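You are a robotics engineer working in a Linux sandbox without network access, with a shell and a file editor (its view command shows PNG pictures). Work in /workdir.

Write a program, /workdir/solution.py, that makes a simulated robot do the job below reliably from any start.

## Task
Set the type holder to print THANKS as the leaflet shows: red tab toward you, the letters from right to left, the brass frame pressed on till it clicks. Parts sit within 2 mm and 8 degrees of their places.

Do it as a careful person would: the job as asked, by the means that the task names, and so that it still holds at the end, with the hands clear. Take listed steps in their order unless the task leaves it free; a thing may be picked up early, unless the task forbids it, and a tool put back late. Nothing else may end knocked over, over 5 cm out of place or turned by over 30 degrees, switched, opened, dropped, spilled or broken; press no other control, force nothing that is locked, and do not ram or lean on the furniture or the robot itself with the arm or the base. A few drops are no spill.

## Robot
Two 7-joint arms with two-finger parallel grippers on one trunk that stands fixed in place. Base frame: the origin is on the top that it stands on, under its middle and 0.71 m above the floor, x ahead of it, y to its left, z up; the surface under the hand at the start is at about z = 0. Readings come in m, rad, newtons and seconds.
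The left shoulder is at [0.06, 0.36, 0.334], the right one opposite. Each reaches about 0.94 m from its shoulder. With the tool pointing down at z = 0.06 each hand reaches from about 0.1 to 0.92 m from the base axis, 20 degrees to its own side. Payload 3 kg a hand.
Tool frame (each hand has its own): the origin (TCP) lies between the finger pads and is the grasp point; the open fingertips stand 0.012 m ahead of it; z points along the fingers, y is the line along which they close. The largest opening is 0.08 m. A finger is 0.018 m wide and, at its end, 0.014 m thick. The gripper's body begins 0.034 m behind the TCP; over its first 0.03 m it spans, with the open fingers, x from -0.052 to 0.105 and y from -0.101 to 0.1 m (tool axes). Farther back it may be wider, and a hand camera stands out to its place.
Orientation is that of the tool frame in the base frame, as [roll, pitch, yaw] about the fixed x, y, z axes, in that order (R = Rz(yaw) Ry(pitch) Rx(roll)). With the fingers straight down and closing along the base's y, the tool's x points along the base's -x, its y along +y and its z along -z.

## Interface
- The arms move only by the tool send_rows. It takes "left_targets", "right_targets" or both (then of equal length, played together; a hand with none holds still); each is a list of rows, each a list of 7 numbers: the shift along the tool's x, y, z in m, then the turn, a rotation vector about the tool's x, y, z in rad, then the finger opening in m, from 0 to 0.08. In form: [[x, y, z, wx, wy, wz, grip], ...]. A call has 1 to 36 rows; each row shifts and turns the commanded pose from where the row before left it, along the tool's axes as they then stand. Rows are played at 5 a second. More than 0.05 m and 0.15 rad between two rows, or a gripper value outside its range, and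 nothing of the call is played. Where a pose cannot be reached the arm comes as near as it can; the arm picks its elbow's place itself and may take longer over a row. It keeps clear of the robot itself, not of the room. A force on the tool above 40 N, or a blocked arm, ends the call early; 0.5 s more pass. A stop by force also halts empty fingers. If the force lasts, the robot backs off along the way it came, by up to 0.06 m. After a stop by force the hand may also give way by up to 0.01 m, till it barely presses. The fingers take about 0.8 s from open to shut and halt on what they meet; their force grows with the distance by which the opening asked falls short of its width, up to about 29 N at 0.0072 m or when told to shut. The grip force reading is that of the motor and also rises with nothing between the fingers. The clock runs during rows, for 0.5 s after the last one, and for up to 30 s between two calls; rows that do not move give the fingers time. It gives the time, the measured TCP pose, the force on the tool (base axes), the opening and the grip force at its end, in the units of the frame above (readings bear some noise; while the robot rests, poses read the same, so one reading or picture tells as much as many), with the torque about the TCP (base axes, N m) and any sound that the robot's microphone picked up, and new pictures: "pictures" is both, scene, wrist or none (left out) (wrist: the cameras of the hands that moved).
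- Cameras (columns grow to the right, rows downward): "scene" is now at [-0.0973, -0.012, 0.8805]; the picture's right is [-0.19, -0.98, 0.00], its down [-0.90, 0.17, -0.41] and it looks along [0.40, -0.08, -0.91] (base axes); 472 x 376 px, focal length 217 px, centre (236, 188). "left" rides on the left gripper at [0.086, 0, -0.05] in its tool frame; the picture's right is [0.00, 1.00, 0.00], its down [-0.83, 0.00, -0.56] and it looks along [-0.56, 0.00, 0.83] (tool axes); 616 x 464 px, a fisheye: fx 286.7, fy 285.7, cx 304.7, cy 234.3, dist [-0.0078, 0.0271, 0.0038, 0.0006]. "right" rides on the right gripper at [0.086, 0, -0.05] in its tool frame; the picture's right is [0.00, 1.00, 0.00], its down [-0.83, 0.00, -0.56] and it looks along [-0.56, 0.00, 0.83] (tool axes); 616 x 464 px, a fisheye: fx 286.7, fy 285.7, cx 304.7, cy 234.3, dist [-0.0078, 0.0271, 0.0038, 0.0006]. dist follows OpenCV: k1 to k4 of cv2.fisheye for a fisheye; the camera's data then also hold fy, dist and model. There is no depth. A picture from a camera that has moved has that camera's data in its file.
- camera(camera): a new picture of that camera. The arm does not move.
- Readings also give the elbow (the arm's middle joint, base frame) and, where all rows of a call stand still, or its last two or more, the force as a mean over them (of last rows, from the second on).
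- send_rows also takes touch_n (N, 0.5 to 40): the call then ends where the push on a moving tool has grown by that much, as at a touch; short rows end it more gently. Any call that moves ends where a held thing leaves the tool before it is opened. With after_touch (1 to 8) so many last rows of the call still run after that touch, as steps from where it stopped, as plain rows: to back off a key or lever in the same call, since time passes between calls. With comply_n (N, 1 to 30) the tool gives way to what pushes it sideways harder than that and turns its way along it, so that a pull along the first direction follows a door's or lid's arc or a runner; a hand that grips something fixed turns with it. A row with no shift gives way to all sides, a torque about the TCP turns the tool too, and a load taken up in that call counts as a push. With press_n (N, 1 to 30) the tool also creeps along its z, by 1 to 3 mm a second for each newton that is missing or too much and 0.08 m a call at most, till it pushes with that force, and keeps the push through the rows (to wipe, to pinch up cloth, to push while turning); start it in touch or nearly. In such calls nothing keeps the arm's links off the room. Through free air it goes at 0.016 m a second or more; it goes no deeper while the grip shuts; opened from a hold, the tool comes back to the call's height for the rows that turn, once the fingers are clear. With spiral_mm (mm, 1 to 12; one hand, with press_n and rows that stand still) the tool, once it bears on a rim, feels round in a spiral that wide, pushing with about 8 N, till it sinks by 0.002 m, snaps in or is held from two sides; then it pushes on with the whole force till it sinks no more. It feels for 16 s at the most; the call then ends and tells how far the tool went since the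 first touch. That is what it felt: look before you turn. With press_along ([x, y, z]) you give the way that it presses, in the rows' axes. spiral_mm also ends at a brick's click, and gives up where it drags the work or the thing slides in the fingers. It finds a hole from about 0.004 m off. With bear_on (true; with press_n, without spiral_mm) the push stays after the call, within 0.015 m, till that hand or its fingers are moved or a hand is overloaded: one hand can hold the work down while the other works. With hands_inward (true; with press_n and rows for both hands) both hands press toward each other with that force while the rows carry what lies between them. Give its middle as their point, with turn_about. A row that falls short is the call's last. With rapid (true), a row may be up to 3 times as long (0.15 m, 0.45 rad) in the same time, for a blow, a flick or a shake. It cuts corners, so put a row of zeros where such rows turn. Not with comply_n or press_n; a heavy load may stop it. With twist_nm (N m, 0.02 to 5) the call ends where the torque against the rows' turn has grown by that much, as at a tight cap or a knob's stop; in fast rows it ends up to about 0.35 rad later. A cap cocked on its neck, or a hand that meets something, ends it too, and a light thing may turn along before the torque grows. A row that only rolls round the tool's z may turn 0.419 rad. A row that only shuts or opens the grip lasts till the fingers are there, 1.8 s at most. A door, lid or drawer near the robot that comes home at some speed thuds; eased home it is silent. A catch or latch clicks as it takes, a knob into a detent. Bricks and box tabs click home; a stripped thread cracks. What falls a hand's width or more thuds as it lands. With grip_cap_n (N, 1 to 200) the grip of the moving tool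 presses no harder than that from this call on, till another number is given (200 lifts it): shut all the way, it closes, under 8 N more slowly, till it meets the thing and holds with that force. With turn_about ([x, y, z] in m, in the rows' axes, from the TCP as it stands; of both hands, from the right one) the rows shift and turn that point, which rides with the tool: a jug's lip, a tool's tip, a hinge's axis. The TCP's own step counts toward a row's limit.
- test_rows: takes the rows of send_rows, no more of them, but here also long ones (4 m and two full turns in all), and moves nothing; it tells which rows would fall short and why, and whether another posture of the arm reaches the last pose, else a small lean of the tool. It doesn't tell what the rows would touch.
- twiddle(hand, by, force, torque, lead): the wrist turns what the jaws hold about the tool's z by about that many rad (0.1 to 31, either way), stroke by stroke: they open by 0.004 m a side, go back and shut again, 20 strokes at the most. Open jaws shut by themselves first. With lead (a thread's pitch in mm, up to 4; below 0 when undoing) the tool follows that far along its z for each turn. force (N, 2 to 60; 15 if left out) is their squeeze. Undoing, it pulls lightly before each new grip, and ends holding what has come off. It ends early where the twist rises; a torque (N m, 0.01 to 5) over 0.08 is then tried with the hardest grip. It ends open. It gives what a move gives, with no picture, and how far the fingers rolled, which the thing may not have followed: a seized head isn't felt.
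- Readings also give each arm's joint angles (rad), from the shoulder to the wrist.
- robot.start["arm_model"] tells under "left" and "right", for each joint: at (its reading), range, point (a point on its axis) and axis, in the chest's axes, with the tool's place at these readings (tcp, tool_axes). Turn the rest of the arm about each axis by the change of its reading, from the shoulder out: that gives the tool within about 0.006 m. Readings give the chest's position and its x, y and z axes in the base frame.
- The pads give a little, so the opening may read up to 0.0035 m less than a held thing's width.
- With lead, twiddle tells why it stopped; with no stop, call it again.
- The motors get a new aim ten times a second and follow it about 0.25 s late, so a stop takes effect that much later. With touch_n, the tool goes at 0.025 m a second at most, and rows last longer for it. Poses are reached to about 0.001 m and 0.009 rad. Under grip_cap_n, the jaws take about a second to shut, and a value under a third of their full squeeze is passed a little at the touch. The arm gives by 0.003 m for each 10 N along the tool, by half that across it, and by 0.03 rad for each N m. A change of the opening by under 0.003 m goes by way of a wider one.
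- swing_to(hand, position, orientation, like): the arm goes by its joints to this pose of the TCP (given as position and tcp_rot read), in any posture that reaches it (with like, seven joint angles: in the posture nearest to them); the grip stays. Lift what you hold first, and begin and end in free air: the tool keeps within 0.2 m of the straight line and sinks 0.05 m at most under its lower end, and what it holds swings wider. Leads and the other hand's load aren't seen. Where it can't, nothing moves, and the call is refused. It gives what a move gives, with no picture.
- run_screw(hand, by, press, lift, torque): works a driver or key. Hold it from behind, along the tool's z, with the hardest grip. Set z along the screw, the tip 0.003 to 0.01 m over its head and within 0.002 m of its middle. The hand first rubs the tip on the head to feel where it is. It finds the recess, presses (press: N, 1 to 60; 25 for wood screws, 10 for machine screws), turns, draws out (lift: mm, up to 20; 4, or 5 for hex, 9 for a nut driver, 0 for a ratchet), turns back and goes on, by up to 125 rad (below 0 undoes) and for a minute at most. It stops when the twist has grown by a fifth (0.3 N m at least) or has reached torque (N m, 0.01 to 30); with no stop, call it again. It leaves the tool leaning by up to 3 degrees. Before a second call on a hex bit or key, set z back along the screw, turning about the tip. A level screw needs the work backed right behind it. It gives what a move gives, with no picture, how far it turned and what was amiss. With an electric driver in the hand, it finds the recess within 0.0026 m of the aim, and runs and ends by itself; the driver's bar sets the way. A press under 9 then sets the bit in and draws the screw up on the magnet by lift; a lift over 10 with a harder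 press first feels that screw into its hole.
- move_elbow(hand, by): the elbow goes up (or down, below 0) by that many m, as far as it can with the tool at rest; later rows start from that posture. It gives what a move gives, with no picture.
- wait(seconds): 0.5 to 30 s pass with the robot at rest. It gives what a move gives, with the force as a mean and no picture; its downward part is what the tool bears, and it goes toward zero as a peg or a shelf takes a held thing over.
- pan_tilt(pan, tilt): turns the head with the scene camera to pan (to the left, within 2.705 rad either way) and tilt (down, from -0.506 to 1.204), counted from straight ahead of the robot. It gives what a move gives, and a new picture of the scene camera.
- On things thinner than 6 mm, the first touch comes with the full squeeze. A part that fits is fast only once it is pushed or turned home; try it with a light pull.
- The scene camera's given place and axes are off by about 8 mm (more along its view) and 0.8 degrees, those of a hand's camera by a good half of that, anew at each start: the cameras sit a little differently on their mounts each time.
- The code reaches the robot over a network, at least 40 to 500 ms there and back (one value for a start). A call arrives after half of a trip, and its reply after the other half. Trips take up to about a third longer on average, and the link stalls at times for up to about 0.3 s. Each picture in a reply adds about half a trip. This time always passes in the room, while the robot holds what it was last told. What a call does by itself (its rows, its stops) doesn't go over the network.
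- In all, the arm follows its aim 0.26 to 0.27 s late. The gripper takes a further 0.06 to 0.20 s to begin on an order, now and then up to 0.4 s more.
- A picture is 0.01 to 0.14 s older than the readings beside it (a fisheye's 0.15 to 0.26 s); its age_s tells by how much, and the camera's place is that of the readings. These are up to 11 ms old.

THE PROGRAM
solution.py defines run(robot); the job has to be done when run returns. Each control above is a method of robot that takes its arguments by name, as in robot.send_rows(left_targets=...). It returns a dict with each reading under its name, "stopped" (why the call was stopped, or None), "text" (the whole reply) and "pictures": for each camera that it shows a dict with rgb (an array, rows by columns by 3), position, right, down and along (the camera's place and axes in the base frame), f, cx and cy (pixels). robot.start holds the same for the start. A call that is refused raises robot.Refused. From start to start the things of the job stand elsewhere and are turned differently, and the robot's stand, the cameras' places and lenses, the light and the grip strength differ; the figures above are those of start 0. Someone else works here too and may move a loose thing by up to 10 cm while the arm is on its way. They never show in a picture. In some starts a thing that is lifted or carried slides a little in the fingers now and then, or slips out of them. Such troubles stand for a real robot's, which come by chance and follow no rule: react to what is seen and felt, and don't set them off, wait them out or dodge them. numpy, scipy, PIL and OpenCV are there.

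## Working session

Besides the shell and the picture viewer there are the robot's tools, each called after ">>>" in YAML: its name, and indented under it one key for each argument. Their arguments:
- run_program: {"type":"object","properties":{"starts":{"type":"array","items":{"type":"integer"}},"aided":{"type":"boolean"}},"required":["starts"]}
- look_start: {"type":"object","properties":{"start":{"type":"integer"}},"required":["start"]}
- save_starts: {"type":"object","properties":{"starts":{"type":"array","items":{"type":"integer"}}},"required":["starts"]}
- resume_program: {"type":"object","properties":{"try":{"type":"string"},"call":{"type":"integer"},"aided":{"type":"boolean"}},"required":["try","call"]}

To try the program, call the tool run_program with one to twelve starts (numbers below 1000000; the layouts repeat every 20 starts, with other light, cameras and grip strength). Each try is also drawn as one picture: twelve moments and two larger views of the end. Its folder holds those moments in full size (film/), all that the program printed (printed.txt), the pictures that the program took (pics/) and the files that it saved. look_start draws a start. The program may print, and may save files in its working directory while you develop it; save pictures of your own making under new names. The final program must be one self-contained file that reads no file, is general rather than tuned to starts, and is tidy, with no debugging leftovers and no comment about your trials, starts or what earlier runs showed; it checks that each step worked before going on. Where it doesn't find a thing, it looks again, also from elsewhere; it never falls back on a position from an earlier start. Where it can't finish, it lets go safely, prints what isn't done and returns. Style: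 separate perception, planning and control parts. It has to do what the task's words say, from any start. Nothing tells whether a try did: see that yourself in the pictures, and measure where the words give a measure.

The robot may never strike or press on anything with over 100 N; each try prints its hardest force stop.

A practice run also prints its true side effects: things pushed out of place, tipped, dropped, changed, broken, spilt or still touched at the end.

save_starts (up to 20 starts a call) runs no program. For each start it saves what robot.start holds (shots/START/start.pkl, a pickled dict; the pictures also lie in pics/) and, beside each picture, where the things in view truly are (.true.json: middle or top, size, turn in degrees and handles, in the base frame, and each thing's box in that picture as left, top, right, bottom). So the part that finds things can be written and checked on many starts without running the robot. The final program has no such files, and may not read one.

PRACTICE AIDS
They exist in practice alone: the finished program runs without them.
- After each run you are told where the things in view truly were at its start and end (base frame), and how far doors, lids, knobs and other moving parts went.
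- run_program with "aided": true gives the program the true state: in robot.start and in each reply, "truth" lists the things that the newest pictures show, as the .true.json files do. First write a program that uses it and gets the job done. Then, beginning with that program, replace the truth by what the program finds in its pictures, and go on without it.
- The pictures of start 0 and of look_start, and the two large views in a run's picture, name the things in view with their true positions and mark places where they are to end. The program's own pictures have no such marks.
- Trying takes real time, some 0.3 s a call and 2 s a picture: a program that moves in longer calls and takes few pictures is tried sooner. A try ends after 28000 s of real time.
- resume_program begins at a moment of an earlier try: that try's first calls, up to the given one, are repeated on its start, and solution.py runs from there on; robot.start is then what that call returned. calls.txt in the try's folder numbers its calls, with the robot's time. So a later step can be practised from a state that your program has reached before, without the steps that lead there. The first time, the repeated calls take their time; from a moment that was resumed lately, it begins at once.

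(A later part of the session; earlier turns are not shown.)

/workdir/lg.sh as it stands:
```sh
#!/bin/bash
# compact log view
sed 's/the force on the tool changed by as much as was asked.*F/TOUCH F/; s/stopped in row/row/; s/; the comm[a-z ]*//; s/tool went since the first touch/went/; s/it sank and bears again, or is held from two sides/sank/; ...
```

```bash
cd /workdir; cat src/m_survey.py src/n_job.py; cat dev/t28.py; ./lg.sh 039_start77 200 | sed -n 1,120p
```

```text
# =============================================================================
# The job: looking round
# =============================================================================
# Camera places for a survey: ahead of and outward from the board's middle, height, and pitch.
SURVEY_PLACES = [(-0.04, 0.19, 0.31, 22), (0.11, 0.19, 0.31, 20), (0.15, 0.055, 0.32, 18),
                 (0.04, 0.07, 0.31, 28), (-0.07, 0.05, 0.28, 18)]


class Surveyor:
    """Takes the pictures from which the whole scene is read."""

    def __init__(self, arms):
        self.arms = arms
        self.board = None

    def find_board(self):
        """Look from high up, from one place after another, till the board is seen."""
        for arm, (ahead, aside) in itertools.product(self.arms, [(0.36, 0.05), (0.36, 0.3), (0.55, 0.15)]):
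            view = arm.look(tool_pose((ahead, aside * arm.reach.outward, 0.42), pitch=25 * DEG))
            found = colour_guesses(BOARD, [view], Grid(view.eye, 0.5, 5 * MM))
            arm.park()
            if found:
                return Thing(BOARD, found[0])
        raise Trouble("the board is not to be seen")

    def overview(self, arm, jitter):
        middle, views = self.board.position * (1, 1, 0), []
        for ahead, aside, height, pitch in SURVEY_PLACES:
            eye = middle + (ahead, aside * arm.reach.outward, height) + jitter
            tool = camera_at(arm.lens.mount, eye, 0, pitch * DEG)
            if not views:
                arm.move(placed(tool, [*tool[:2, 3], TRAVEL_HEIGHT]))
            views.append(arm.look(tool))
        return views

    def calibrate(self, arm, views):
        """Add views of the holder from other sides and correct the camera's mount by them."""
        found = colour_guesses(HOLDER, views, Grid(self.board.position, 0.3, 3 * MM))
        if not found:
            raise Trouble("the holder is not to be seen")
        holder = Thing(HOLDER, found[0])
        for yaws in ((20, 40), (80, 100), (140, 160)):
            poses = [aimed_at(arm.lens.mount, holder.position, -arm.reach.outward * yaw * DEG, pitch * DEG, 0.22)
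                     for yaw in yaws for pitch in (15, 25, 35, 45)]
            tool = min(poses, key=arm.reach.strain)
            if arm.can_follow([tool]):
                views.append(arm.look(tool))
        if not calibrate(arm.lens, holder, views):
            raise Trouble(f"the {arm.side} camera's views of the holder do not agree")

    def survey(self, jitter, before):
        for arm in self.arms:
            arm.park()
            arm.lens = arm.lens or arm.look().lens
        self.board = self.board or self.find_board()
        views = []
        for arm in self.arms:
            own = self.overview(arm, jitter)
            if not arm.lens.calibrated:
                self.calibrate(arm, own)
            arm.park()
            views += own
        guesses = colour_guesses(BOARD, views, Grid(self.board.position, 0.3, 4 * MM), 2)
        score, self.board = find_large(BOARD, guesses, views)
        if score < LEAST_LARGE_SCORE:
            self.board = None
            raise Trouble("the board is not to be seen")
        near, far = 0.09, self.board.position[0] + 0.38
        grid = Grid(((near + far) / 2, self.board.position[1]), ((far - near) / 2, 0.37), 1.5 * MM)
        return read_scene(views, grid, self.board, before)


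# =============================================================================
# The job: step by step
# =============================================================================
MOST_SURVEYS, MOST_STEPS_PER_PART, MOST_REACH_TESTS = 14, 10, 12


def is_at(thing, places):
    return any(np.linalg.norm(thing.position - place) < 6 * MM for place in places)


class Job:
    def __init__(self, robot):
        self.robot = robot
        self.arms = [Arm(robot, side) for side in ("right", "left")]
        self.surveyor = Surveyor(self.arms)
        self.scene = self.mover = None
        self.looked_at, self.troubled_at = [], []
        self.steps = 0

    def make_way_for(self, arm):
        for other in self.arms:
            if other is not arm:
                other.park()
        arm.unwind()

    def forget_refusals(self):
        for arm in self.arms:
            arm.reach.refused = []

    def advance(self, thing, room_for=None):
        """Take the thing one stage further, or out of another plan's way; whether that could be tried.

        The longer a part takes, the more risk is accepted.
        """
        for _ in range(MOST_REACH_TESTS):
            planner = Planner(self.scene, self.arms, thing, room_for=room_for)
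            plans = planner.plans(SAFE_COST + 0.25 * self.steps)
            if not plans:
                break
            plan = plans[0]
            self.make_way_for(plan.arm)
            mover = self.mover = Mover(self.scene, planner.terrain, plan)
            if mover.can_reach(plan.take, plan.leave) and mover.approach():
                mover.carry_out()
                return True
            plan.arm.reach.refused.append(plan.leave if mover.can_reach(plan.take) else plan.take)
        return False

    def clear_way_for(self, thing):
        """Set aside a part of the stamp that keeps the thing from being moved; whether there was one."""
        movable = [other for other in (*self.scene.word_blocks(), self.scene.frame) if other is not thing]
        plans = Planner(self.scene, self.arms, thing, ignored=movable).plans()[:100]
        blockers = [[other for other in movable if other.gap_to(space).min() < 12 * MM]
                    for space in (plan.space for plan in plans)]
        blocked = [(plan, others) for plan, others in zip(plans, blockers) if others]
        plan, others = min(blocked, key=lambda pair: len(pair[1]), default=(None, []))
        return any(self.advance(other, plan) for other in others)

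    def read_next_letter(self):
        """Look closely at a block whose letter is unread or seen twice; whether there was one."""
        scene = self.scene
        letters = [block.letter for block in scene.blocks + scene.seated]
        for block in scene.blocks:
            if (block.letter and letters.count(block.letter) == 1) or is_at(block, self.looked_at):
                continue
            self.looked_at.append(block.position)
            for arm, tool in letter_views(scene, self.arms, block)[:3]:
                self.make_way_for(arm)
                route = Terrain(scene).route(arm.reach, arm.aim, tool, FULL_OPENING)
                if arm.can_follow(route):
                    arm.opening = FULL_OPENING
                    view, others = arm.look(*route), scene.near(block)
                    with contextlib.suppress(Trouble):
                        scene.replace(block, reread(find_again(block, view, others), view, others))
                    return True
        return False

    def step(self):
        """One move of the job, in its order: the holder, the letters, the frame."""
        scene, missing = self.scene, self.scene.missing_letters()
        if not holder_is_ready(scene):
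            things = [scene.holder]
        elif missing:
            things = [block for block in scene.blocks if block.letter == missing[0]]
            if not things and self.read_next_letter():
                return
            things = things or [block for block in scene.blocks if not block.letter]
        else:
            things = [scene.frame]
        if not things:
            raise Trouble(f"the {missing[0]} is not to be seen")
        if not (any(map(self.advance, things)) or any(map(self.clear_way_for, things))):
            self.forget_refusals()
            raise Trouble(f"there is no way to take the {things[0].shape.name}")
        self.steps += 1

    def is_done(self):
        return not self.scene.missing_letters() and frame_is_on(self.scene.frame, self.scene.holder)

    def drop_ghosts(self):
        """Forget an unread block that is one too many and could not be found or gripped before."""
        for block in self.scene.word_blocks():
            surplus = len(self.scene.word_blocks()) > len(self.scene.missing_letters())
            if surplus and not block.letter and is_at(block, self.troubled_at):
                self.scene.blocks.remove(block)

    def learn_from_trouble(self):
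        mover = self.mover
        if mover:
            self.troubled_at.append(mover.thing.position)
            if mover.trying is not None or mover.is_holding:
                mover.arm.reach.refused.append(mover.plan.leave if mover.trying is None else mover.trying)

    def work(self, jitter):
        self.scene = self.surveyor.survey(jitter, self.scene)
        self.looked_at, self.steps = [], 0
        self.drop_ghosts()
        while not self.is_done():
            if self.steps == MOST_STEPS_PER_PART:
                raise Trouble("the job is making no headway")
            filled = len(self.scene.filled)
            self.step()
            if len(self.scene.filled) > filled:
                self.steps = 0
                self.forget_refusals()

    def clear_hands(self):
        """Put back what is held and park both hands, as far as that can be done."""
        actions = ([self.mover.put_back] if self.mover else []) + [arm.park for arm in self.arms]
        self.mover = None
        for action in actions:
            with contextlib.suppress(Trouble, self.robot.Refused):
                action()

    def run(self):
        jitters = np.random.default_rng(0).uniform(-1, 1, (MOST_SURVEYS, 3)) * (0.03, 0.03, 0.01)
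        jitters[0] = 0
        for jitter in jitters:
            try:
                self.work(jitter)
                self.clear_hands()
                print(f"Done: the holder is set for {WORD} and the frame is on.")
                return
            except (Trouble, self.robot.Refused, ValueError) as trouble:
                print(f"Looking again: {trouble}")
                self.learn_from_trouble()
                self.clear_hands()
        missing = self.scene.missing_letters() if self.scene else WORD
        print(f"Not done: letters not set: {' '.join(missing) or 'none'}; the frame is not on.")


def run(robot):
    Job(robot).run()
from dv import *
import sys
run=sys.argv[1]; p=np.array(eval(sys.argv[2])); ims=[]
for n in eval(sys.argv[3]):
    v=rec(run,n)['view']; im=cv2.convertScaleAbs(v.rgb[...,::-1],alpha=1.3); u=v.project(p); cv2.circle(im,tuple(u.astype(int)),25,(255,255,0),1); cv2.putText(im,str(n),(5,25),0,1,(255,255,255),2); ims.append(cv2.resize(im,None,fx=.8,fy=.8,interpolation=cv2.INTER_AREA))
save(ims,3)
[56 100s] SCENE filled set() holder [249.9,60.0,34.0] -90.0 frame [155.9,137.7,24.1] t12 None@343,259,10t90 S@407,-93,12t0 K@455,127,12t0 E@330,90,24t0 L@393,30,24t0 H@306,-9,24t0 N@257,-69,24t0 A@319
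[59 124s]   v1 again block 0.94 [0,-0.1,-0.5] [0.6,-0.6,-0.1] truth letter t [0.1,0.1,0.2] tilt 90
[59 124s]   READ None -> T
[66 145s] PLAN block T tilt89 right c1.7 w20/25 y60p-11>y75p-10 lean0 rest90 at [374.2,135.0] later 1.5
[67 146s]   v2 again block 0.98 [0,0.2,0.9] [-0.1,-0.3,-0.2] truth letter t [0.4,1.0,0.2] tilt 90
[75 159s]   >> row 10 (right hand): TOUCH F [[-0.5,0.3,0.8]]
[78 163s]   v3 again block 0.80 [0,-0.4,-2.0] [0.3,0.5,0] truth letter t [-0.4,-0.1,-0.3] tilt 90
[84 176s] PLAN block T tilt91 left c1.5 w20/32 y-105p-31>y-135p48 lean12 rest0 at [389.3,90.0] later 0.7
[85 178s]   v4 again block 0.87 [-0.1,-0.3,-1.0] [-0.2,-1.3,0.3] truth letter t [-0.4,-1.1,-0.2] tilt 90
[94 196s]   >> row 12 (left hand): TOUCH F [[-0.3,-0.6,0.9]]
[97 199s]   v5 again block 0.80 [-3.9,-1.2,0] [0,0,1.1] truth letter t [-0.6,-0.6,-0.2] tilt 0
[104 214s] PLAN block T tilt0 left c0.7 w20/32 y-44p-0>y-180p0 SEAT
[105 216s]   v6 again block 0.88 [0.6,-0.4,0] [0,0,-0.6] truth letter t [0.1,-0.5,-0.2] tilt 0
[112 229s]   v7 held 0.94 [0.1,-0.1,-1.1] [0,-0.5,0] gap 19.1 truth letter t [-0.1,-0.3,0.2] tilt 1
[112 229s]   v8 again holder 0.98 [-0.3,0,0] [0,0,0] truth type hol [4.9,0.3,0] tilt 0
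[117 252s]   >> the left went: [-0.0025,-0.0017,0] F [[2.6,10.4,7.9]]
[117 252s]   pressed [-2.0,-2.2,0.8] False
[120 257s]   v9 again holder 0.95 [1.6,-1.2,0] [0,0,-1.1] truth type hol [4.7,-0.3,0] tilt 0
[120 257s]   pocket 0 ('T',(0.7))
[127 273s] PLAN block H tilt0 right c0.7 w20/32 y168p-0>y89p0 SEAT
[128 275s]   v10 again block 0.85 [-0.4,-1.2,0] [0,0,0.8] truth letter h [-0.8,-0.2,0] tilt 0
[135 287s]   v11 held 0.94 [0.4,0.2,-0.4] [0,-0.9,0] gap 19.1 truth letter h [-0.2,0.4,0.3] tilt 0
[135 287s]   v12 again holder 0.88 [0.1,0,0] [0,0,0.1] truth type hol [4.6,-0.4,-0.1] tilt 0
[141 296s]   >> the right went: [0.0005,0.001,-0.0116] | row 4 (right hand): sankF [[-0.2,0.3,0.9]]
[141 296s]   pressed [0.1,0.6,0.6] False
[144 300s]   v13 again holder 0.93 [-0.1,0.3,0] [0,0,-0.1] truth type hol [4.9,-0.3,-0.1] tilt 0
[144 300s]   pocket 1 ('H',(1.6))
[148 303s] PLAN block A tilt0 right c0.7 w20/32 y161p0>y89p0 SEAT
[149 305s]   v14 again block 0.86 [-0.3,-1.0,0] [0,0,-0.2] truth letter a [-0.7,0,0] tilt 0
[156 317s]   v15 held 0.89 [0.1,0.3,-0.3] [0,-0.3,0] gap 19.2 truth letter a [0.2,1.1,0.3] tilt 1
[156 317s]   v16 again holder 0.87 [-0.7,-0.3,0] [0,0,0.1] truth type hol [4.7,0.4,-0.1] tilt 0
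[162 330s]   >> the right went: [0.0015,-0.0002,0.0002] | row 4 (right hand): sankF [[1.1,0.3,0.1]]
[162 330s]   pressed [1.5,0,0.8] False
[165 334s]   v17 again holder 0.86 [0.9,1.5,0] [0,0,0.4] truth type hol [5.2,0.5,-0.1] tilt 0
[165 334s]   pocket 2 ('A',(1.0))
[171 348s] PLAN block N tilt0 left c0.8 w20/32 y-139p5>y-91p5 SEAT
[172 349s] TROUBLE the block is not where it was
[172 349s]   v18 again block FAILED truth letter n [15.8,27.0,16.0] tilt 90
[200 407s] SCENE filled {0,1,2} holder [249.9,58.2,34.0] -90.7 frame [156.2,136.8,24.1] t12 None@241,-95,10t91 E@330,89,24t0 S@407,-93,12t0 L@394,29,24t0 K@455,127,12t0
[203 441s]   v19 again block 0.67 [0,0.1,-1.1] [0.2,0.3,-0.2] truth letter n [0,0.7,0.3] tilt 90
[203 441s]   READ None -> N
[207 448s] PLAN block N tilt91 left c2.3 w20/32 y-65p36>y-105p-39 lean16 rest0 at [374.7,149.2] later 0.7
[208 450s]   v20 again block 0.91 [0,-0.3,1.4] [-0.2,-0.8,0.3] truth letter n [0.3,-0.7,0.3] tilt 90
[215 463s]   >> row 10 (left hand): TOUCH F [[-0.5,0.2,0.1]]
[218 467s]   v21 again block 0.79 [-3.7,-0.2,0] [0,0,-1.0] truth letter n [0.5,0.8,-0.1] tilt 0
[225 483s] PLAN block N tilt0 right c0.7 w20/32 y74p-0>y89p0 SEAT
[226 484s]   v22 again block 0.92 [-0.5,-0.1,0] [0,0,0.8] truth letter n [0.4,1.3,-0.1] tilt 0
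[233 495s]   v23 held 0.98 [0.1,0.2,-0.9] [0,-0.5,0] gap 19.4 truth letter n [0.2,0.5,0.8] tilt 0
[233 495s]   v24 again holder 0.93 [-0.3,0.2,0] [0,0,0] truth type hol [5.0,0.6,0] tilt 0
[239 508s]   >> the right went: [0.0006,0.0005,0.0001] | row 4 (right hand): sankF [[-0.5,-1.0,1.9]]
[239 508s]   pressed [0.2,1.1,0.5] False
[242 512s]   v25 again holder 0.88 [-0.3,-0.2,0] [0,0,0.1] truth type hol [4.9,0.8,0] tilt 0
[242 512s]   pocket 3 ('N',(0.9))
[246 519s] PLAN block K tilt0 right c0.3 w20/32 y200p30>y90p30 lean0 rest0 at [389.7,104.2] later 0.7
[247 521s]   v26 again block 0.88 [0,-0.4,0] [0,0,0.2] truth letter k [-0.7,-0.3,0] tilt 0
[256 536s]   >> row 10 (right hand): TOUCH F [[0.2,-0.6,0.4]]
[259 540s]   v27 again block 0.93 [0.2,0,0] [0,0,0.5] truth letter k [-0.5,0.2,-0.1] tilt 0
[263 544s] PLAN block K tilt0 right c0.7 w20/32 y0p-0>y89p-0 SEAT
[264 546s]   v28 again block 0.94 [-1.0,0.2,0] [0,0,-0.3] truth letter k [0.5,-0.1,-0.1] tilt 0
[270 558s]   v29 held 0.94 [-0.1,0.2,-0.2] [0,0.7,0] gap 18.8 truth letter k [0.3,1.1,0.2] tilt 0
[270 558s]   v30 again holder 0.89 [0.2,0,0] [0,0,0] truth type hol [4.9,0.6,0] tilt 0
[274 571s]   >> the right went: [0.0017,-0.0002,-0.0001] | row 4 (right hand): sankF [[-0.2,-1.4,2.0]]
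[274 571s]   pressed [2.3,0.1,0.1] False
[277 575s]   v31 again holder 0.81 [1.3,2.2,0] [0,0,-0.2] truth type hol [5.1,0.3,0] tilt 0
[277 575s]   pocket 4 ('K',(0.9))
[284 593s] PLAN block S tilt0 left c1.0 w20/32 y-71p15>y-91p15 SEAT
[285 595s]   v32 again block 0.93 [0.1,0.2,0] [0,0,-0.5] truth letter s [0,-0.5,0] tilt 0
[292 606s]   v33 held 0.96 [0,-0.1,-0.5] [0.1,0.4,0] gap 19.0 truth letter s [-0.5,-0.5,0.1] tilt 0
[292 606s]   v34 again holder 0.89 [0.6,0,0] [0,0,-0.1] truth type hol [5.0,-0.3,0] tilt 0
[298 618s]   >> the left went: [-0.0009,-0.0005,0] | row 4 (left hand): sankF [[0,0.9,1.5]]
[298 618s]   pressed [-1.2,-0.5,0.3] False
[301 622s]   v35 again holder 0.86 [0.5,-0.3,0] [0,0,0.4] truth type hol [4.8,-0.7,0] tilt 0
[301 622s]   pocket 5 ('S',(0.9))
[307 635s] PLAN frame None tilt12 right c2.3 w54/66 y85p3>y89p-0 SEAT
[308 637s]   v36 again frame 0.96 [1.0,-0.6,-0.1] [0.3,-0.2,-0.2] truth brass fr [0.3,1.3,0.2] tilt 12
[314 646s]   v37 held 0.89 [0,0.2,0.1] [0,0.9,0.1] gap 53.8 truth brass fr [-0.4,0.4,-0.2] tilt 0
[314 646s]   v38 again holder 0.90 [-1.6,0.3,0] [0,0,0.1] truth type hol [5.1,0.9,0] tilt 0
[320 656s]   >> the right went: [-0.0005,-0.0003,-0.0005] | heard: snap | row 4 (right hand): sankF [[-0.1,0.3,-5.5]]
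[320 656s]   pressed [-0.6,-0.2,-0.1] True
[323 660s]   v39 again frame 0.95 [-0.1,0.5,0] [0,0,-0.2] truth brass fr [-0.5,0.8,-0.5] tilt 0
[323 660s]   frame_is_on True [0.1,-0.5,0] [0,0,179.8]
[323 660s]   frame_is_on True [0.1,-0.5,0] [0,0,179.8]
[325 668s] END real 808 s
```

```bash
cd /workdir/dev; export OMP_NUM_THREADS=1; python t28.py 039_start77 "[0.257,-0.069,0.024]" "range(4,13)"; cat ../src/b_models.py | sed -n 1,193p
```

```text
# =============================================================================
# Models of the things
# =============================================================================
WORD = "THANKS"
HALF_TURN_LETTERS = ("H", "N", "S")
STROKE_WIDTH = 2.7 * MM
# Centre lines of the mirrored letters as seen from above, as x, y, x, y ... in mm.
STROKES = {
    "T": [(-5.7, 6.8, 5.7, 6.8), (0, 6.8, 0, -6.8)],
    "H": [(-5.7, 6.8, -5.7, -6.8), (5.7, 6.8, 5.7, -6.8), (-5.7, 0, 5.7, 0)],
    "A": [(-5.7, -6.8, 0, 6.8, 5.7, -6.8), (-3.9, -2.7, 3.9, -2.7)],
    "N": [(-5.7, 6.8, -5.7, -6.8, 5.7, 6.8, 5.7, -6.8)],
    "K": [(5.7, 6.8, 5.7, -6.8), (5.7, -1.6, -4.8, 6.8), (1.8, 1.2, -5.7, -6.8)],
    "S": [(-5.1, 4.9, -2.9, 6.4, -0.4, 6.8, 3.3, 6.1, 5.2, 4.1, 4.0, 1.4,
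           -4.0, -1.4, -5.2, -4.1, -3.3, -6.1, 0.4, -6.8, 2.9, -6.4, 5.1, -4.9)],
    "E": [(-5.7, 6.8, 5.7, 6.8, 5.7, -6.8, -5.7, -6.8), (5.7, 0, -3.4, 0)],
    "L": [(5.7, 6.8, 5.7, -6.8, -5.7, -6.8)],
}
LETTER_LEVEL = 15 * MM
POCKET_PITCH = 23.4
POCKET_DEPTH = 12 * MM
BOARD_HEIGHT = 12 * MM
HOLDER_HEIGHT = 22 * MM
WINDOW_HALF = 10.9 * MM


@dataclass
class Edges:
    """Points on a thing's edges, with the way each edge runs and faces."""

    points: np.ndarray
    along: np.ndarray
    outward: np.ndarray

    def __getitem__(self, chosen):
        return Edges(self.points[chosen], self.along[chosen], self.outward[chosen])

    def __add__(self, other):
        return Edges(*(np.vstack(pair) for pair in zip(vars(self).values(), vars(other).values())))


def edges_of(solids, spacing):
    """The edges of the union of boxes, leaving out joints within a flat face."""
    found = []
    for solid, axis in itertools.product(solids, range(3)):
        along, first, second = np.roll(np.eye(3), -axis, axis=0)
        length = solid[1, axis] - solid[0, axis]
        count = int(round(length / spacing))
        quadrants = np.array([a * first + b * second for a in (-1, 1) for b in (-1, 1)])
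        for corner in corners(solid)[corners(solid)[:, axis] == solid[0, axis]]:
            for index in range(count):
                point = corner + along * length * (index + 0.5) / count
                filled = gap_to(solids, point + 1e-5 * quadrants) == 0
                if filled.sum() in (1, 3):
                    found.append([point, along, unit(-quadrants[filled].sum(0))])
    return Edges(*np.array(found).swapaxes(0, 1))


def stroke_segments(letter):
    lines = [np.reshape(line, (-1, 2)) * MM for line in STROKES[letter]]
    return np.vstack([np.stack([line[:-1], line[1:]], 1) for line in lines])


def gap_to_strokes(letter, points):
    starts, ends = stroke_segments(letter).swapaxes(0, 1)
    spans, relative = ends - starts, points[..., None, :2] - starts
    share = np.clip((relative * spans).sum(-1) / (spans ** 2).sum(-1), 0, 1)
    return np.linalg.norm(relative - share[..., None] * spans, axis=-1).min(-1) - STROKE_WIDTH / 2


def letter_edges(letter):
    found = []
    for start, end in stroke_segments(letter):
        along = np.r_[unit(end - start), 0]
        shares = np.linspace(0, 1, 1 + int(round(np.linalg.norm(end - start) / (1.5 * MM))))
        for share, side in itertools.product(shares, (-1, 1)):
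            outward = side * np.cross(UP, along)
            middle = np.r_[start + share * (end - start), LETTER_LEVEL]
            found.append([middle + outward * STROKE_WIDTH / 2, along, outward])
    edges = Edges(*np.array(found).swapaxes(0, 1))
    return edges[gap_to_strokes(letter, edges.points + MM * edges.outward) > 0.9 * MM]


@dataclass(eq=False)
class Shape:
    """A kind of thing: its boxes, and the edges by which it is seen."""

    name: str
    solids: np.ndarray
    edges: Edges = None

    def __post_init__(self):
        self.solids = np.array(self.solids)
        self.corners = np.vstack([corners(solid) for solid in self.solids])
        self.skin = np.vstack([surface_points(solid, 1.4 * MM) for solid in self.solids])
        if self.edges is None:
            self.edges = edges_of(self.solids, 4 * MM)


def make_block():
    """Foot, neck and letter; the origin is the middle of the foot's top."""
    wood = np.array([box(19.8, 25.8, (-12, -0.4)), box(19.8, 19.8, (-0.4, 13.1))])
    plate = edges_of(np.array([box(19, 19, (13, 14))]), 3 * MM)
    return Shape("block", [*wood, box(13, 15, (13, 16))],
                 edges_of(wood, 3 * MM) + plate[plate.points[:, 2] > 13.9 * MM])


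def make_holder():
    """The origin is the middle of the top; x runs toward the first letter."""
    body = np.array([box(160, 48, (-22, 0))])
    edges = edges_of(body, 5 * MM)
    for index in range(len(WORD)):
        hollow = box(20.7, 26.8, (-12, 0)) + pocket(index)[:3, 3]
        rim = edges_of(hollow[None], 4 * MM)
        edges += Edges(rim.points, rim.along, -rim.outward)
    return Shape("holder", [*body, box(30, (-34, -24), (-22, -16))],
                 edges[edges.points[:, 2] == 0])


def make_frame():
    """The origin is the middle of the top."""
    body = np.array([box(166, 54, (-14.5, 0))])
    window = edges_of(np.array([box(138.8, 2 * WINDOW_HALF / MM, (-2.5, 0))]), 4 * MM)
    window = window[window.points[:, 2] == 0]
    return Shape("frame", body,
                 edges_of(body, 5 * MM) + Edges(window.points, window.along, -window.outward))


def make_board():
    body = np.array([box(260, 290, (-12, 0))])
    return Shape("board", body, edges_of(body, 8 * MM))


def pocket(index):
    """The pose of a seated block in the holder's frame."""
    return shift(x=((len(WORD) - 1) / 2 - index) * POCKET_PITCH * MM)


BLOCK, HOLDER, FRAME, BOARD = make_block(), make_holder(), make_frame(), make_board()
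LETTER_EDGES = {letter: letter_edges(letter) for letter in STROKES}
WOOD_SPOTS = np.vstack([surface_points(solid, 20 * MM) for solid in
                        (box(20, 14, (-8, -4)), box(10, 26, (-8, -4)), box(10, 14, (-12, -12)),
                         box(20, 10, (3, 8)), box(10, 20, (4, 9)))])
LETTER_SPOTS = surface_points(box(10, 12, (16, 16)), 4 * MM)
FRAME_SEAT = shift(z=2.5 * MM)
USUAL_HEIGHT = {BOARD: BOARD_HEIGHT, HOLDER: BOARD_HEIGHT + HOLDER_HEIGHT, FRAME: BOARD_HEIGHT + 14.5 * MM}


@dataclass(eq=False)
class Thing:
    shape: Shape
    pose: np.ndarray
    letter: str = None

    @property
    def position(self):
        return self.pose[:3, 3]

    @property
    def bottom(self):
        return transform(self.pose, self.shape.corners)[:, 2].min()

    @property
    def skin(self):
        return transform(self.pose, self.shape.skin)

    def at(self, new_pose):
        return Thing(self.shape, new_pose, self.letter)

    def gap_to(self, points):
        return gap_to(self.shape.solids, transform(inverse(self.pose), points))

    def hides(self, points, eye):
        inward = inverse(self.pose)
        shrunk = self.shape.solids + np.array([[0.1 * MM], [-0.1 * MM]])
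        return hidden_by(shrunk, transform(inward, points), transform(inward, eye))


def finger_solids(gap):
    half = gap / MM / 2
    one = np.array([box(18, (half, half + 14.3), (-4, 12.5)),
                    box(19, (half + 2, half + 17.5), (-8, -4)),
                    box(19, (half + 3, half + 21), (-12, -8)),
                    box(21, (half + 9, half + 27), (-34, -12))])
    return np.vstack([one, np.sort(one * (1, -1, 1), axis=1)])


HAND_SOLIDS = np.array([box(42, 202, (-44, -34)), box(64, 202, (-100, -44)),
                        box((-52, -30), 44, (-75, -42)), box((30, 97), 50, (-70, -40)),
                        box((97, 107), 50, (-70, -48))])
WRIST_SOLIDS = np.array([box(110, 110, (-150, -100)), box(190, 190, (-300, -150))])
```

View /workdir/v/a.png

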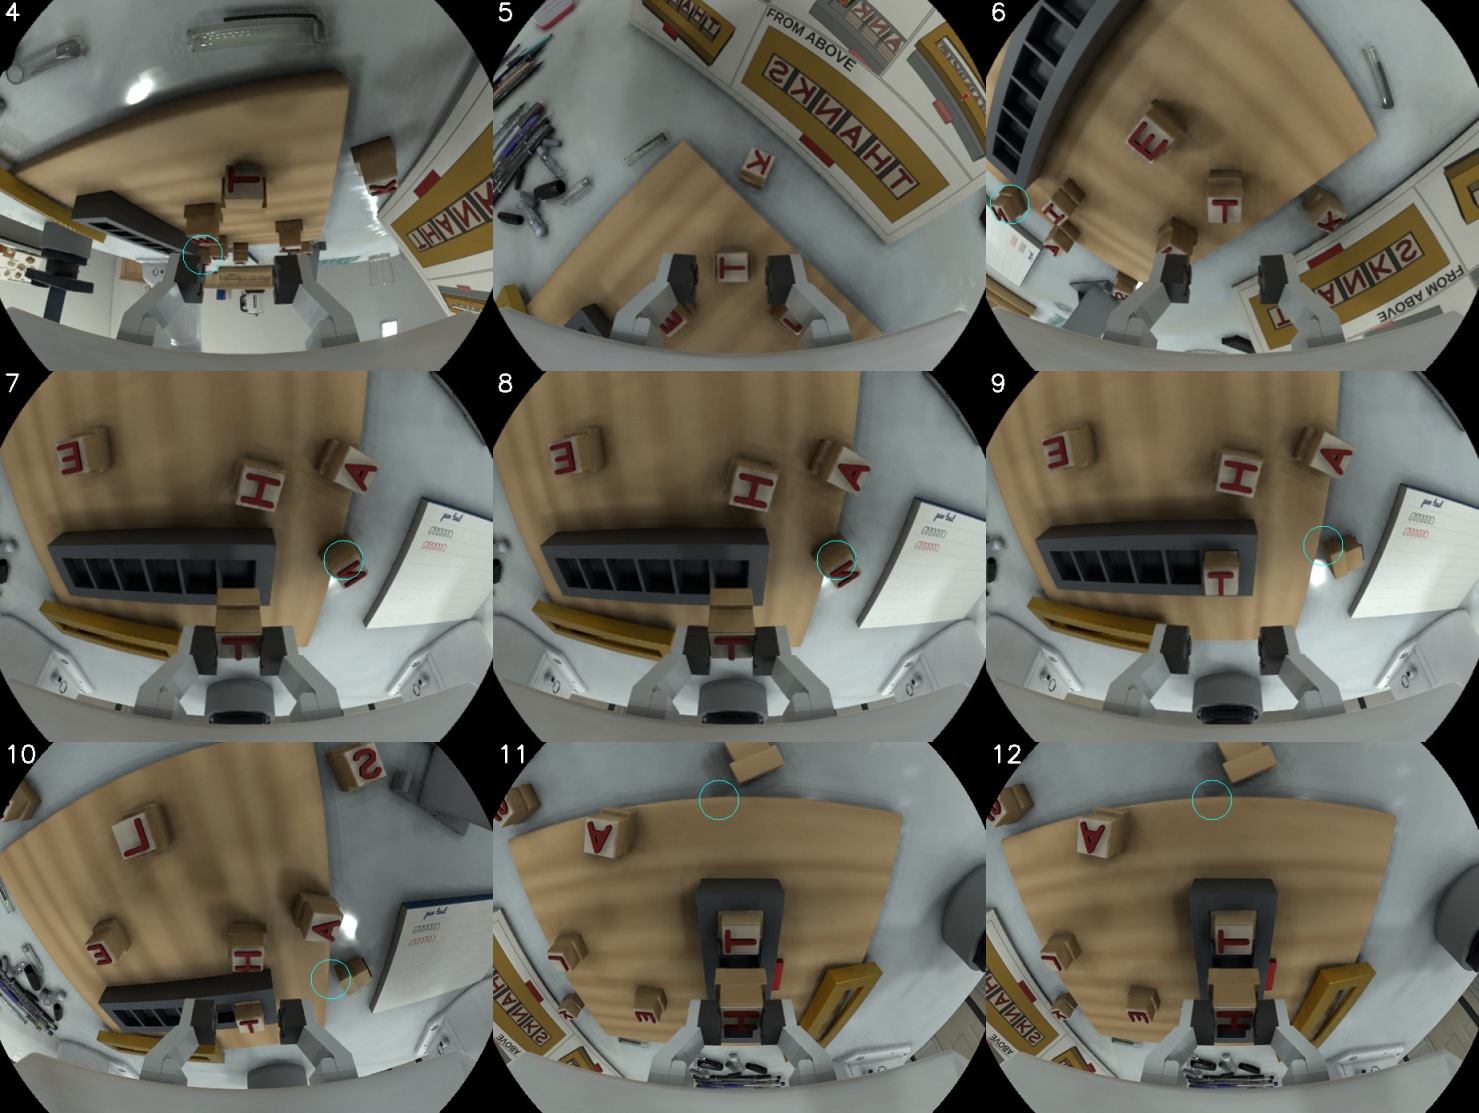

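```bash
cd /workdir; for r in runs/039_start*; do ./lg.sh $(basename $r) 200 | grep -E "went:|pressed|again holder" ; done > /tmp/ins.txt; grep -c "went:" /tmp/ins.txt; grep "went:" /tmp/ins.txt | sed 's/.*went: //' | cut -c1-110 | head -90; cat dev/hook_log.py
```

```text
84
[0.0008,0.0002,0] | row 4 (left hand): sankF [[1.0,0.4,1.8]]
[-0.0014,0.0005,0.0003] | row 4 (left hand): sankF [[1.1,-1.1,0.8]]
[-0.0011,0.0009,0.0002] | row 4 (left hand): sankF [[-0.1,1.7,-0.7]]
[-0.0007,-0.0002,0.0002] | row 4 (right hand): sankF [[0.7,0.5,0.1]]
[0.0001,0.0007,0.0001] | row 4 (right hand): sankF [[-0.5,-1.1,3.4]]
[-0.0003,0.0009,-0.0002] | row 4 (right hand): sankF [[-0.4,-0.5,3.7]]
[-0.0002,0,-0.0007] | heard: snap | row 4 (left hand): sankF [[-1.3,1.2,-1.2]]
[-0.0001,0.0004,0.0002] | row 4 (right hand): sankF [[1.1,-1.9,1.9]]
[0.0002,0.0005,-0.011] | row 4 (left hand): sankF [[-0.1,0.7,1.1]]
[0.0006,-0.0003,0.0002] | row 4 (right hand): sankF [[-0.5,0.4,1.0]]
[0.0007,0.0009,0.0001] | row 4 (right hand): sankF [[-0.3,0,0.2]]
[0.0001,0.0007,0] | row 4 (right hand): sankF [[-0.5,-1.2,3.2]]
[0.0001,0.0008,0] | row 4 (right hand): sankF [[0,-1.9,1.1]]
[-0.0002,-0.0004,-0.0006] | heard: snap | row 4 (right hand): sankF [[0.1,-0.7,-2.5]]
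[0.0004,0.0003,0.0002] | row 4 (right hand): sankF [[-0.6,-1.2,1.7]]
[-0.0006,0.0008,0.0002] | row 4 (right hand): sankF [[0,-0.8,1.0]]
[-0.0003,0.0004,0.0002] | row 4 (right hand): sankF [[0,-0.8,1.4]]
[-0.0009,-0.0009,0.0001] | row 4 (right hand): sankF [[-0.3,0.7,0.9]]
[-0.0009,-0.0005,0.0001] | row 4 (left hand): sankF [[1.7,0.3,0.3]]
[0.0005,0.0012,0.0002] | row 4 (right hand): sankF [[-0.1,-1.2,1.6]]
[-0.0002,-0.0001,-0.0007] | heard: snap | row 4 (right hand): sankF [[-0.9,2.0,-3.3]]
[0.0004,0.0006,0.0002] | row 4 (right hand): sankF [[-1.0,-0.5,2.3]]
[0.0001,0.0007,0.0002] | row 4 (right hand): sankF [[0.5,0.1,0.9]]
[-0.0009,-0.0013,0] | row 4 (right hand): sankF [[0.2,0.6,2.1]]
[-0.0005,-0.0005,0.0001] | row 4 (left hand): sankF [[0.7,-0.8,0.8]]
[-0.0007,-0.0002,0.0001] | row 4 (right hand): sankF [[0,1.0,0.6]]
[0.0002,0.0009,0] | row 4 (right hand): sankF [[-0.6,-1.6,1.9]]
[-0.0007,-0.0001,-0.0014] | heard: snap | row 4 (right hand): sankF [[1.1,1.8,-3.5]]
[0.0002,0.0008,0.0001] | row 4 (right hand): sankF [[0.6,-1.1,1.7]]
[-0.0018,0.0016,0.0003] | row 4 (left hand): sankF [[0.2,0.9,0.7]]
[-0.0017,0.0013,-0.0005] F [[-2.1,5.8,9.3]]
[-0.0009,-0.0012,0] | row 4 (right hand): sankF [[1.6,-0.3,0.2]]
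[0,0.0001,-0.0109] | row 4 (right hand): sankF [[-0.7,0.4,1.6]]
[-0.0025,-0.0002,0] | row 4 (right hand): sankF [[-0.1,0.1,0.6]]
[-0.0004,-0.0002,-0.0007] | heard: snap | row 4 (right hand): sankF [[-0.9,0.4,-3.5]]
[-0.0022,-0.0024,0.0003] | row 4 (right hand): sankF [[3.1,0.5,0.1]]
[0.0004,0.0003,0.0001] | row 4 (left hand): sankF [[-1.2,-0.1,1.3]]
[-0.0006,0.0008,0.0002] | row 4 (right hand): sankF [[-0.3,-0.8,0.6]]
[0.0006,0.0002,0.0003] | row 4 (right hand): sankF [[-1.2,-0.9,1.2]]
[-0.0002,0.0009,0.0002] | row 4 (right hand): sankF [[0,-0.2,2.2]]
[-0.0006,-0.0009,-0.0001] | row 4 (left hand): sankF [[1.0,0.5,1.6]]
[-0.0002,-0.0004,-0.0006] | heard: snap | row 4 (right hand): sankF [[0.4,0.5,-4.2]]
[-0.001,0.0005,0.0002] | row 4 (right hand): sankF [[1.4,-1.4,0.6]]
[-0.0008,0.0001,0.0001] | row 4 (right hand): sankF [[-0.1,-0.4,2.0]]
[-0.0013,0.0008,0.0003] | row 4 (left hand): sankF [[-0.1,0.5,1.3]]
[0.0005,0.0006,0.0003] | row 4 (right hand): sankF [[-0.4,-0.8,1.4]]
[-0.0016,0.0005,-0.0001] | row 4 (left hand): sankF [[1.2,0.1,-0.1]]
[-0.0018,0.0009,-0.0004] F [[-12.2,-1.2,7.9]]
[-0.0005,-0.0002,-0.0008] | heard: snap | row 4 (right hand): sankF [[-1.5,-0.1,-0.5]]
[0.0029,-0.0009,-0.0004] | row 4 (right hand): sankF [[0.2,-0.1,2.2]]
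[-0.0014,0.001,0.0002] | row 4 (right hand): sankF [[0.4,-0.2,0]]
[0.0005,0.0007,0.0002] | row 4 (right hand): sankF [[0.7,-2.0,2.8]]
[-0.0001,0.0009,0] | row 4 (right hand): sankF [[0.4,-0.3,1.6]]
[0,-0.0007,0.0001] | row 4 (right hand): sankF [[0,0.1,0.7]]
[-0.0004,-0.0014,0.0002] | row 4 (right hand): sankF [[0.2,0.2,1.1]]
[-0.0004,-0.0001,-0.0002] | heard: snap | row 4 (right hand): sankF [[0.6,0,-3.0]]
[-0.0006,0,-0.0111] | row 4 (right hand): sankF [[-0.6,-0.5,3.3]]
[-0.0013,0.0005,0.0002] | row 4 (left hand): sankF [[-0.7,0.7,0.4]]
[0.0005,-0.0007,0.0001] | row 4 (right hand): sankF [[0,-0.6,0.9]]
[0.0002,0,-0.0113] | row 4 (right hand): sankF [[-1.2,-1.3,-0.1]]
[0.0004,0.0007,0.0001] | row 4 (left hand): sankF [[-0.3,-0.1,0.6]]
[-0.0019,-0.0009,0.0002] | row 4 (right hand): sankF [[-1.3,0.1,0.4]]
[-0.0001,-0.0005,-0.0026] | heard: snap | row 4 (right hand): sankF [[0.2,1.4,-3.2]]
[-0.0016,0.0015,-0.0001] | row 4 (left hand): sankF [[0.7,-0.2,1.3]]
[-0.0017,0.0006,0.0002] | row 4 (left hand): sankF [[0.7,-0.2,-0.4]]
[-0.0002,0.0003,-0.0111] | row 4 (left hand): sankF [[0.3,0.2,1.0]]
[-0.001,0.0013,0.0003] | row 4 (left hand): sankF [[-0.1,0.2,0.4]]
[-0.0016,0.0011,-0.0002] | row 4 (right hand): sankF [[0.2,-0.5,1.6]]
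[-0.0022,0.0024,-0.0002] | row 4 (left hand): sankF [[0.3,0.4,0.7]]
[-0.0004,-0.0001,-0.0007] | heard: snap | row 4 (left hand): sankF [[0.4,-0.4,-3.0]]
[-0.0025,-0.0017,0] F [[2.6,10.4,7.9]]
[0.0005,0.001,-0.0116] | row 4 (right hand): sankF [[-0.2,0.3,0.9]]
[0.0015,-0.0002,0.0002] | row 4 (right hand): sankF [[1.1,0.3,0.1]]
[0.0006,0.0005,0.0001] | row 4 (right hand): sankF [[-0.5,-1.0,1.9]]
[0.0017,-0.0002,-0.0001] | row 4 (right hand): sankF [[-0.2,-1.4,2.0]]
[-0.0009,-0.0005,0] | row 4 (left hand): sankF [[0,0.9,1.5]]
[-0.0005,-0.0003,-0.0005] | heard: snap | row 4 (right hand): sankF [[-0.1,0.3,-5.5]]
[-0.0028,-0.001,0] | row 4 (right hand): sankF [[-0.6,-0.5,2.6]]
[0.0005,0.0007,0.0002] | row 4 (right hand): sankF [[0,-0.3,1.3]]
[0.0004,-0.0011,0.0003] | row 4 (right hand): sankF [[-0.2,0.7,0.8]]
[-0.0009,0.0004,0.0002] | row 4 (right hand): sankF [[0.4,-0.8,1.0]]
[0.0003,0.0005,0.0002] | row 4 (left hand): sankF [[0.5,0.1,0.3]]
[-0.0003,-0.0006,-0.0111] | row 4 (right hand): sankF [[-0.2,-0.5,1.3]]
[-0.0005,0.0003,-0.0008] | heard: snap | row 4 (right hand): sankF [[0,1.5,-2.8]]


# ---------------- dev hooks ----------------
import pickle, time as _time
_LOG=open('log.txt','w'); _T=[0.0]; _TR={}; _N=[0]; _V=[0]
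def L(*a): print(f'[{_N[0]} {_T[0]:.0f}s]',*a,file=_LOG,flush=True)
def _mm(v): return np.round(np.asarray(v)*1e3,1).tolist()
def _d6(a,b): o=offset(a,b); return f'{_mm(o[:3])} {np.round(o[3:]/DEG,1).tolist()}'
class _Counting:
    def __init__(s,r): s._r=r; s.start=r.start; s.Refused=r.Refused
    def __getattr__(s,n):
        f=getattr(s._r,n)
        def g(**k):
            _N[0]+=1; r=f(**k)
            if n=='test_rows':
                if 'fall short' in r['text']: L('  test:',r['text'][:170])
                return r
            _T[0]=r.get('time_s',_T[0])
            for t in r.get('truth') or []: _TR[t['name']]=t
            extra=[l for l in r['text'].split('\n') if l.startswith(('stopped','heard','the right tool','the left tool')) or 'out of reach' in l]
            if extra or n!='send_rows': L('  >>',n,' | '.join(e[:125] for e in extra),'F',[r[h+'_contact_force'] for h in ('left','right') if h+'_targets' in k])
            return r
        return g
def _pv(v): return (v.rgb.astype('u1'),v.tool,v.gap,dict(vars(v.lens)))
def _pt(t): return (t.shape.name,t.pose,t.letter)
def _dump(kind,view,**k):
    _V[0]+=1; pickle.dump(dict(view=_pv(view),**k),open(f'v{_V[0]:03d}_{kind}.pkl','wb')); return _V[0]
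def _truth(t):
    c=transform(t.pose,{BLOCK:[0,0,.002],HOLDER:[0,0,-.011],FRAME:[0,0,-.007]}[t.shape])
    o=[x for x in _TR.values() if t.shape.name in x['name']]
    if not o: return ''
    x=min(o,key=lambda x:np.linalg.norm(c-x['centre'])); return f"truth {x['name'][:8]} {_mm(c-x['centre'])} tilt {x.get('tilt')}"
_rs=read_scene; _S=[0]
def read_scene(views,grid,board,before):
    ls=list(dict.fromkeys(v.lens for v in views)); _S[0]+=1
    pickle.dump(dict(views=[(ls.index(v.lens),v.rgb.astype('u1'),v.tool,v.gap) for v in views],lens=[vars(l) for l in ls],board=board.pose,truth=dict(_TR)),open('sv.pkl' if _S[0]==1 else f'sv{_S[0]}.pkl','wb'))
    sc=_rs(views,grid,board,before)
    L('SCENE filled',sc.filled,'holder',_mm(sc.holder.position),round(yaw_of(sc.holder.pose)/DEG,1),'frame',_mm(sc.frame.position),'t%.0f'%(tilt_of(sc.frame.pose)/DEG),' '.join(f'{b.letter}@{b.position[0]*1e3:.0f},{b.position[1]*1e3:.0f},{b.position[2]*1e3:.0f}t{tilt_of(b.pose)/DEG:.0f}' for b in sc.blocks))
    return sc
_fa=find_again
def find_again(thing,view,others,*a,**k):
    n=_dump('again',view,thing=_pt(thing),others=[_pt(o) for o in others],a=a,k=k)
    try: r=_fa(thing,view,others,*a,**k)
    except Trouble: L(f'  v{n} again',thing.shape.name,'FAILED',_truth(thing)); raise
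    L(f'  v{n} again',thing.shape.name,'%.2f'%score_of(r,view,others),_d6(thing.pose,r.pose),_truth(r)); return r
_fh=find_held
def find_held(held,view):
    n=_dump('held',view,thing=_pt(held))
    r=_fh(held,view); w=r.at(view.tool@r.pose)
    L(f'  v{n} held','%.2f'%agreement(w,[view]),_d6(np.eye(4),r.pose@inverse(held.pose)),'gap %.1f'%(view.gap*1e3),_truth(w)); return r
_co=Mover.carry_out
def _carry(s):
    p=s.plan; t=p.thing.pose@p.hold; g=p.goal@p.hold; pit=lambda t: np.degrees(np.arcsin(t[2,0]))
    L(f"PLAN {p.thing.shape.name} {p.thing.letter} tilt{tilt_of(p.thing.pose)/DEG:.0f} {p.arm.side} c{p.cost:.1f} w{p.grips.width*1e3:.0f}/{p.grips.opening*1e3:.0f} y{p.arm.reach.yaw(t)/DEG:.0f}p{pit(t):.0f}>y{p.arm.reach.yaw(g)/DEG:.0f}p{pit(g):.0f}",'SEAT' if not p.stages_left else f"lean{np.linalg.norm(offset(p.rest,p.goal)[3:])/DEG:.0f} rest{tilt_of(p.rest)/DEG:.0f} at {_mm(p.rest[:2,3])} later {p.later:.1f}")
    pickle.dump(dict(grid=s.scene.grid.__dict__,clutter=s.scene.clutter.astype('f2'),board=s.scene.board.pose,holder=s.scene.holder.pose,frame=s.scene.frame.pose,blocks=[(b.pose,b.letter) for b in s.scene.blocks],filled=s.scene.filled,take=t,leave=g),open(f'p{_N[0]:03d}.pkl','wb'))
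    _co(s)
Mover.carry_out=_carry
_pi=Mover.press_in
def _press(s,tool,*a):
    r=_pi(s,tool,*a); L('  pressed',_mm(s.arm.tool[:3,3]-tool[:3,3]),r); return r
Mover.press_in=_press
_pb=pocket_block
def pocket_block(holder,index,views,others):
    r=_pb(holder,index,views,others)
    if len(views)==1: L('  pocket',index,r and (r.letter,round(seat_error(r,holder.pose@pocket(index),True)*1e3,1)))
    return r
_fo=frame_is_on
def frame_is_on(f,h):
    r=_fo(f,h)
    if distance(f.pose,h.pose)<.02: L('  frame_is_on',r,_d6(h.pose@FRAME_SEAT,f.pose))
    return r
_ti=Trouble.__init__
def _tinit(s,*a): _ti(s,*a); L('TROUBLE',*a)
Trouble.__init__=_tinit
_run=run
def run(robot):
    t0=_time.time(); _run(_Counting(robot)); L('END real %.0f s'%(_time.time()-t0))
_lt=Job.learn_from_trouble
def _learn(s):
    import sys,traceback
    if not isinstance(sys.exc_info()[1],Trouble): L('TROUBLE EXC',traceback.format_exc())
    _lt(s)
Job.learn_from_trouble=_learn
_rr=reread
def reread(t,v,o):
    r=_rr(t,v,o)
    if r.letter!=t.letter: L('  READ',t.letter,'->',r.letter)
    return r
_cds=Arm.come_down_straight
def _straight(s,t):
    j=np.round(s.joints/DEG).astype(int).tolist(); _cds(s,t); L('  STRAIGHTENED',j,'->',np.round(s.joints/DEG).astype(int).tolist())
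Arm.come_down_straight=_straight
```

```bash
cd /workdir; cat mk.sh mkdrop.sh build.sh; cat dev/ed.py; ls dev | head -80; cat dev/hook_drop.py 2>/dev/null
```

```text
#!/bin/bash
cd /workdir && ./build.sh && cat lib.py dev/hook_log.py > solution.py && python -c "import solution" && rm -f log.txt
#!/bin/bash
cd /workdir && ./mk.sh && (echo "DROPS=$1; SURVEYS=$2"; cat dev/hook_drop.py dev/cal59.py) >> solution.py && python -c "import solution" && rm -f log.txt
#!/bin/bash
cd /workdir && cat src/*.py > lib.py
def sub(f,a,b):
    f='/workdir/src/'+f; s=open(f).read(); assert s.count(a)==1,(f,a,s.count(a)); open(f,'w').write(s.replace(a,b))
ba0.py
base.py
cal59.py
col.py
data.py
dv.py
e1.py
e2.py
e3.py
e4.py
e5.py
ed.py
exp1.py
geo0.py
hook_dbg.py
hook_drop.py
hook_log.py
hook_survey.py
lt.py
lt2.py
par.sh
sol018.py
t1.py
t10.py
t11.py
t12.py
t13.py
t14.py
t15.py
t16.py
t17.py
t18.py
t19.py
t2.py
t20.py
t21.py
t22.py
t23.py
t24.py
t25.py
t26.py
t27.py
t28.py
t3.py
t4.py
t5.py
t6.py
t7.py
t8.py
t9.py
t9x.py
x_reach.py

_DROPS=list(DROPS)
_pi2=Mover.press_in
def _drop(s,tool,*a):
    if s.thing.shape is FRAME and _DROPS:
        f,dy=_DROPS.pop(0); arm=s.arm
        over=raised(tool,arm.aim[2,3]-tool[2,3])
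        arm.move(placed(arm.aim,(1-f)*arm.aim[:3,3]+f*over[:3,3]+(0,dy,0)),step=0.02)
        arm.grip(0.08); arm.move(raised(arm.aim,0.03)); arm.grip(0.045); L('DROPPED',f,dy); s.check_grip()
    return _pi2(s,tool,*a)
Mover.press_in=_drop
MOST_SURVEYS=SURVEYS
```

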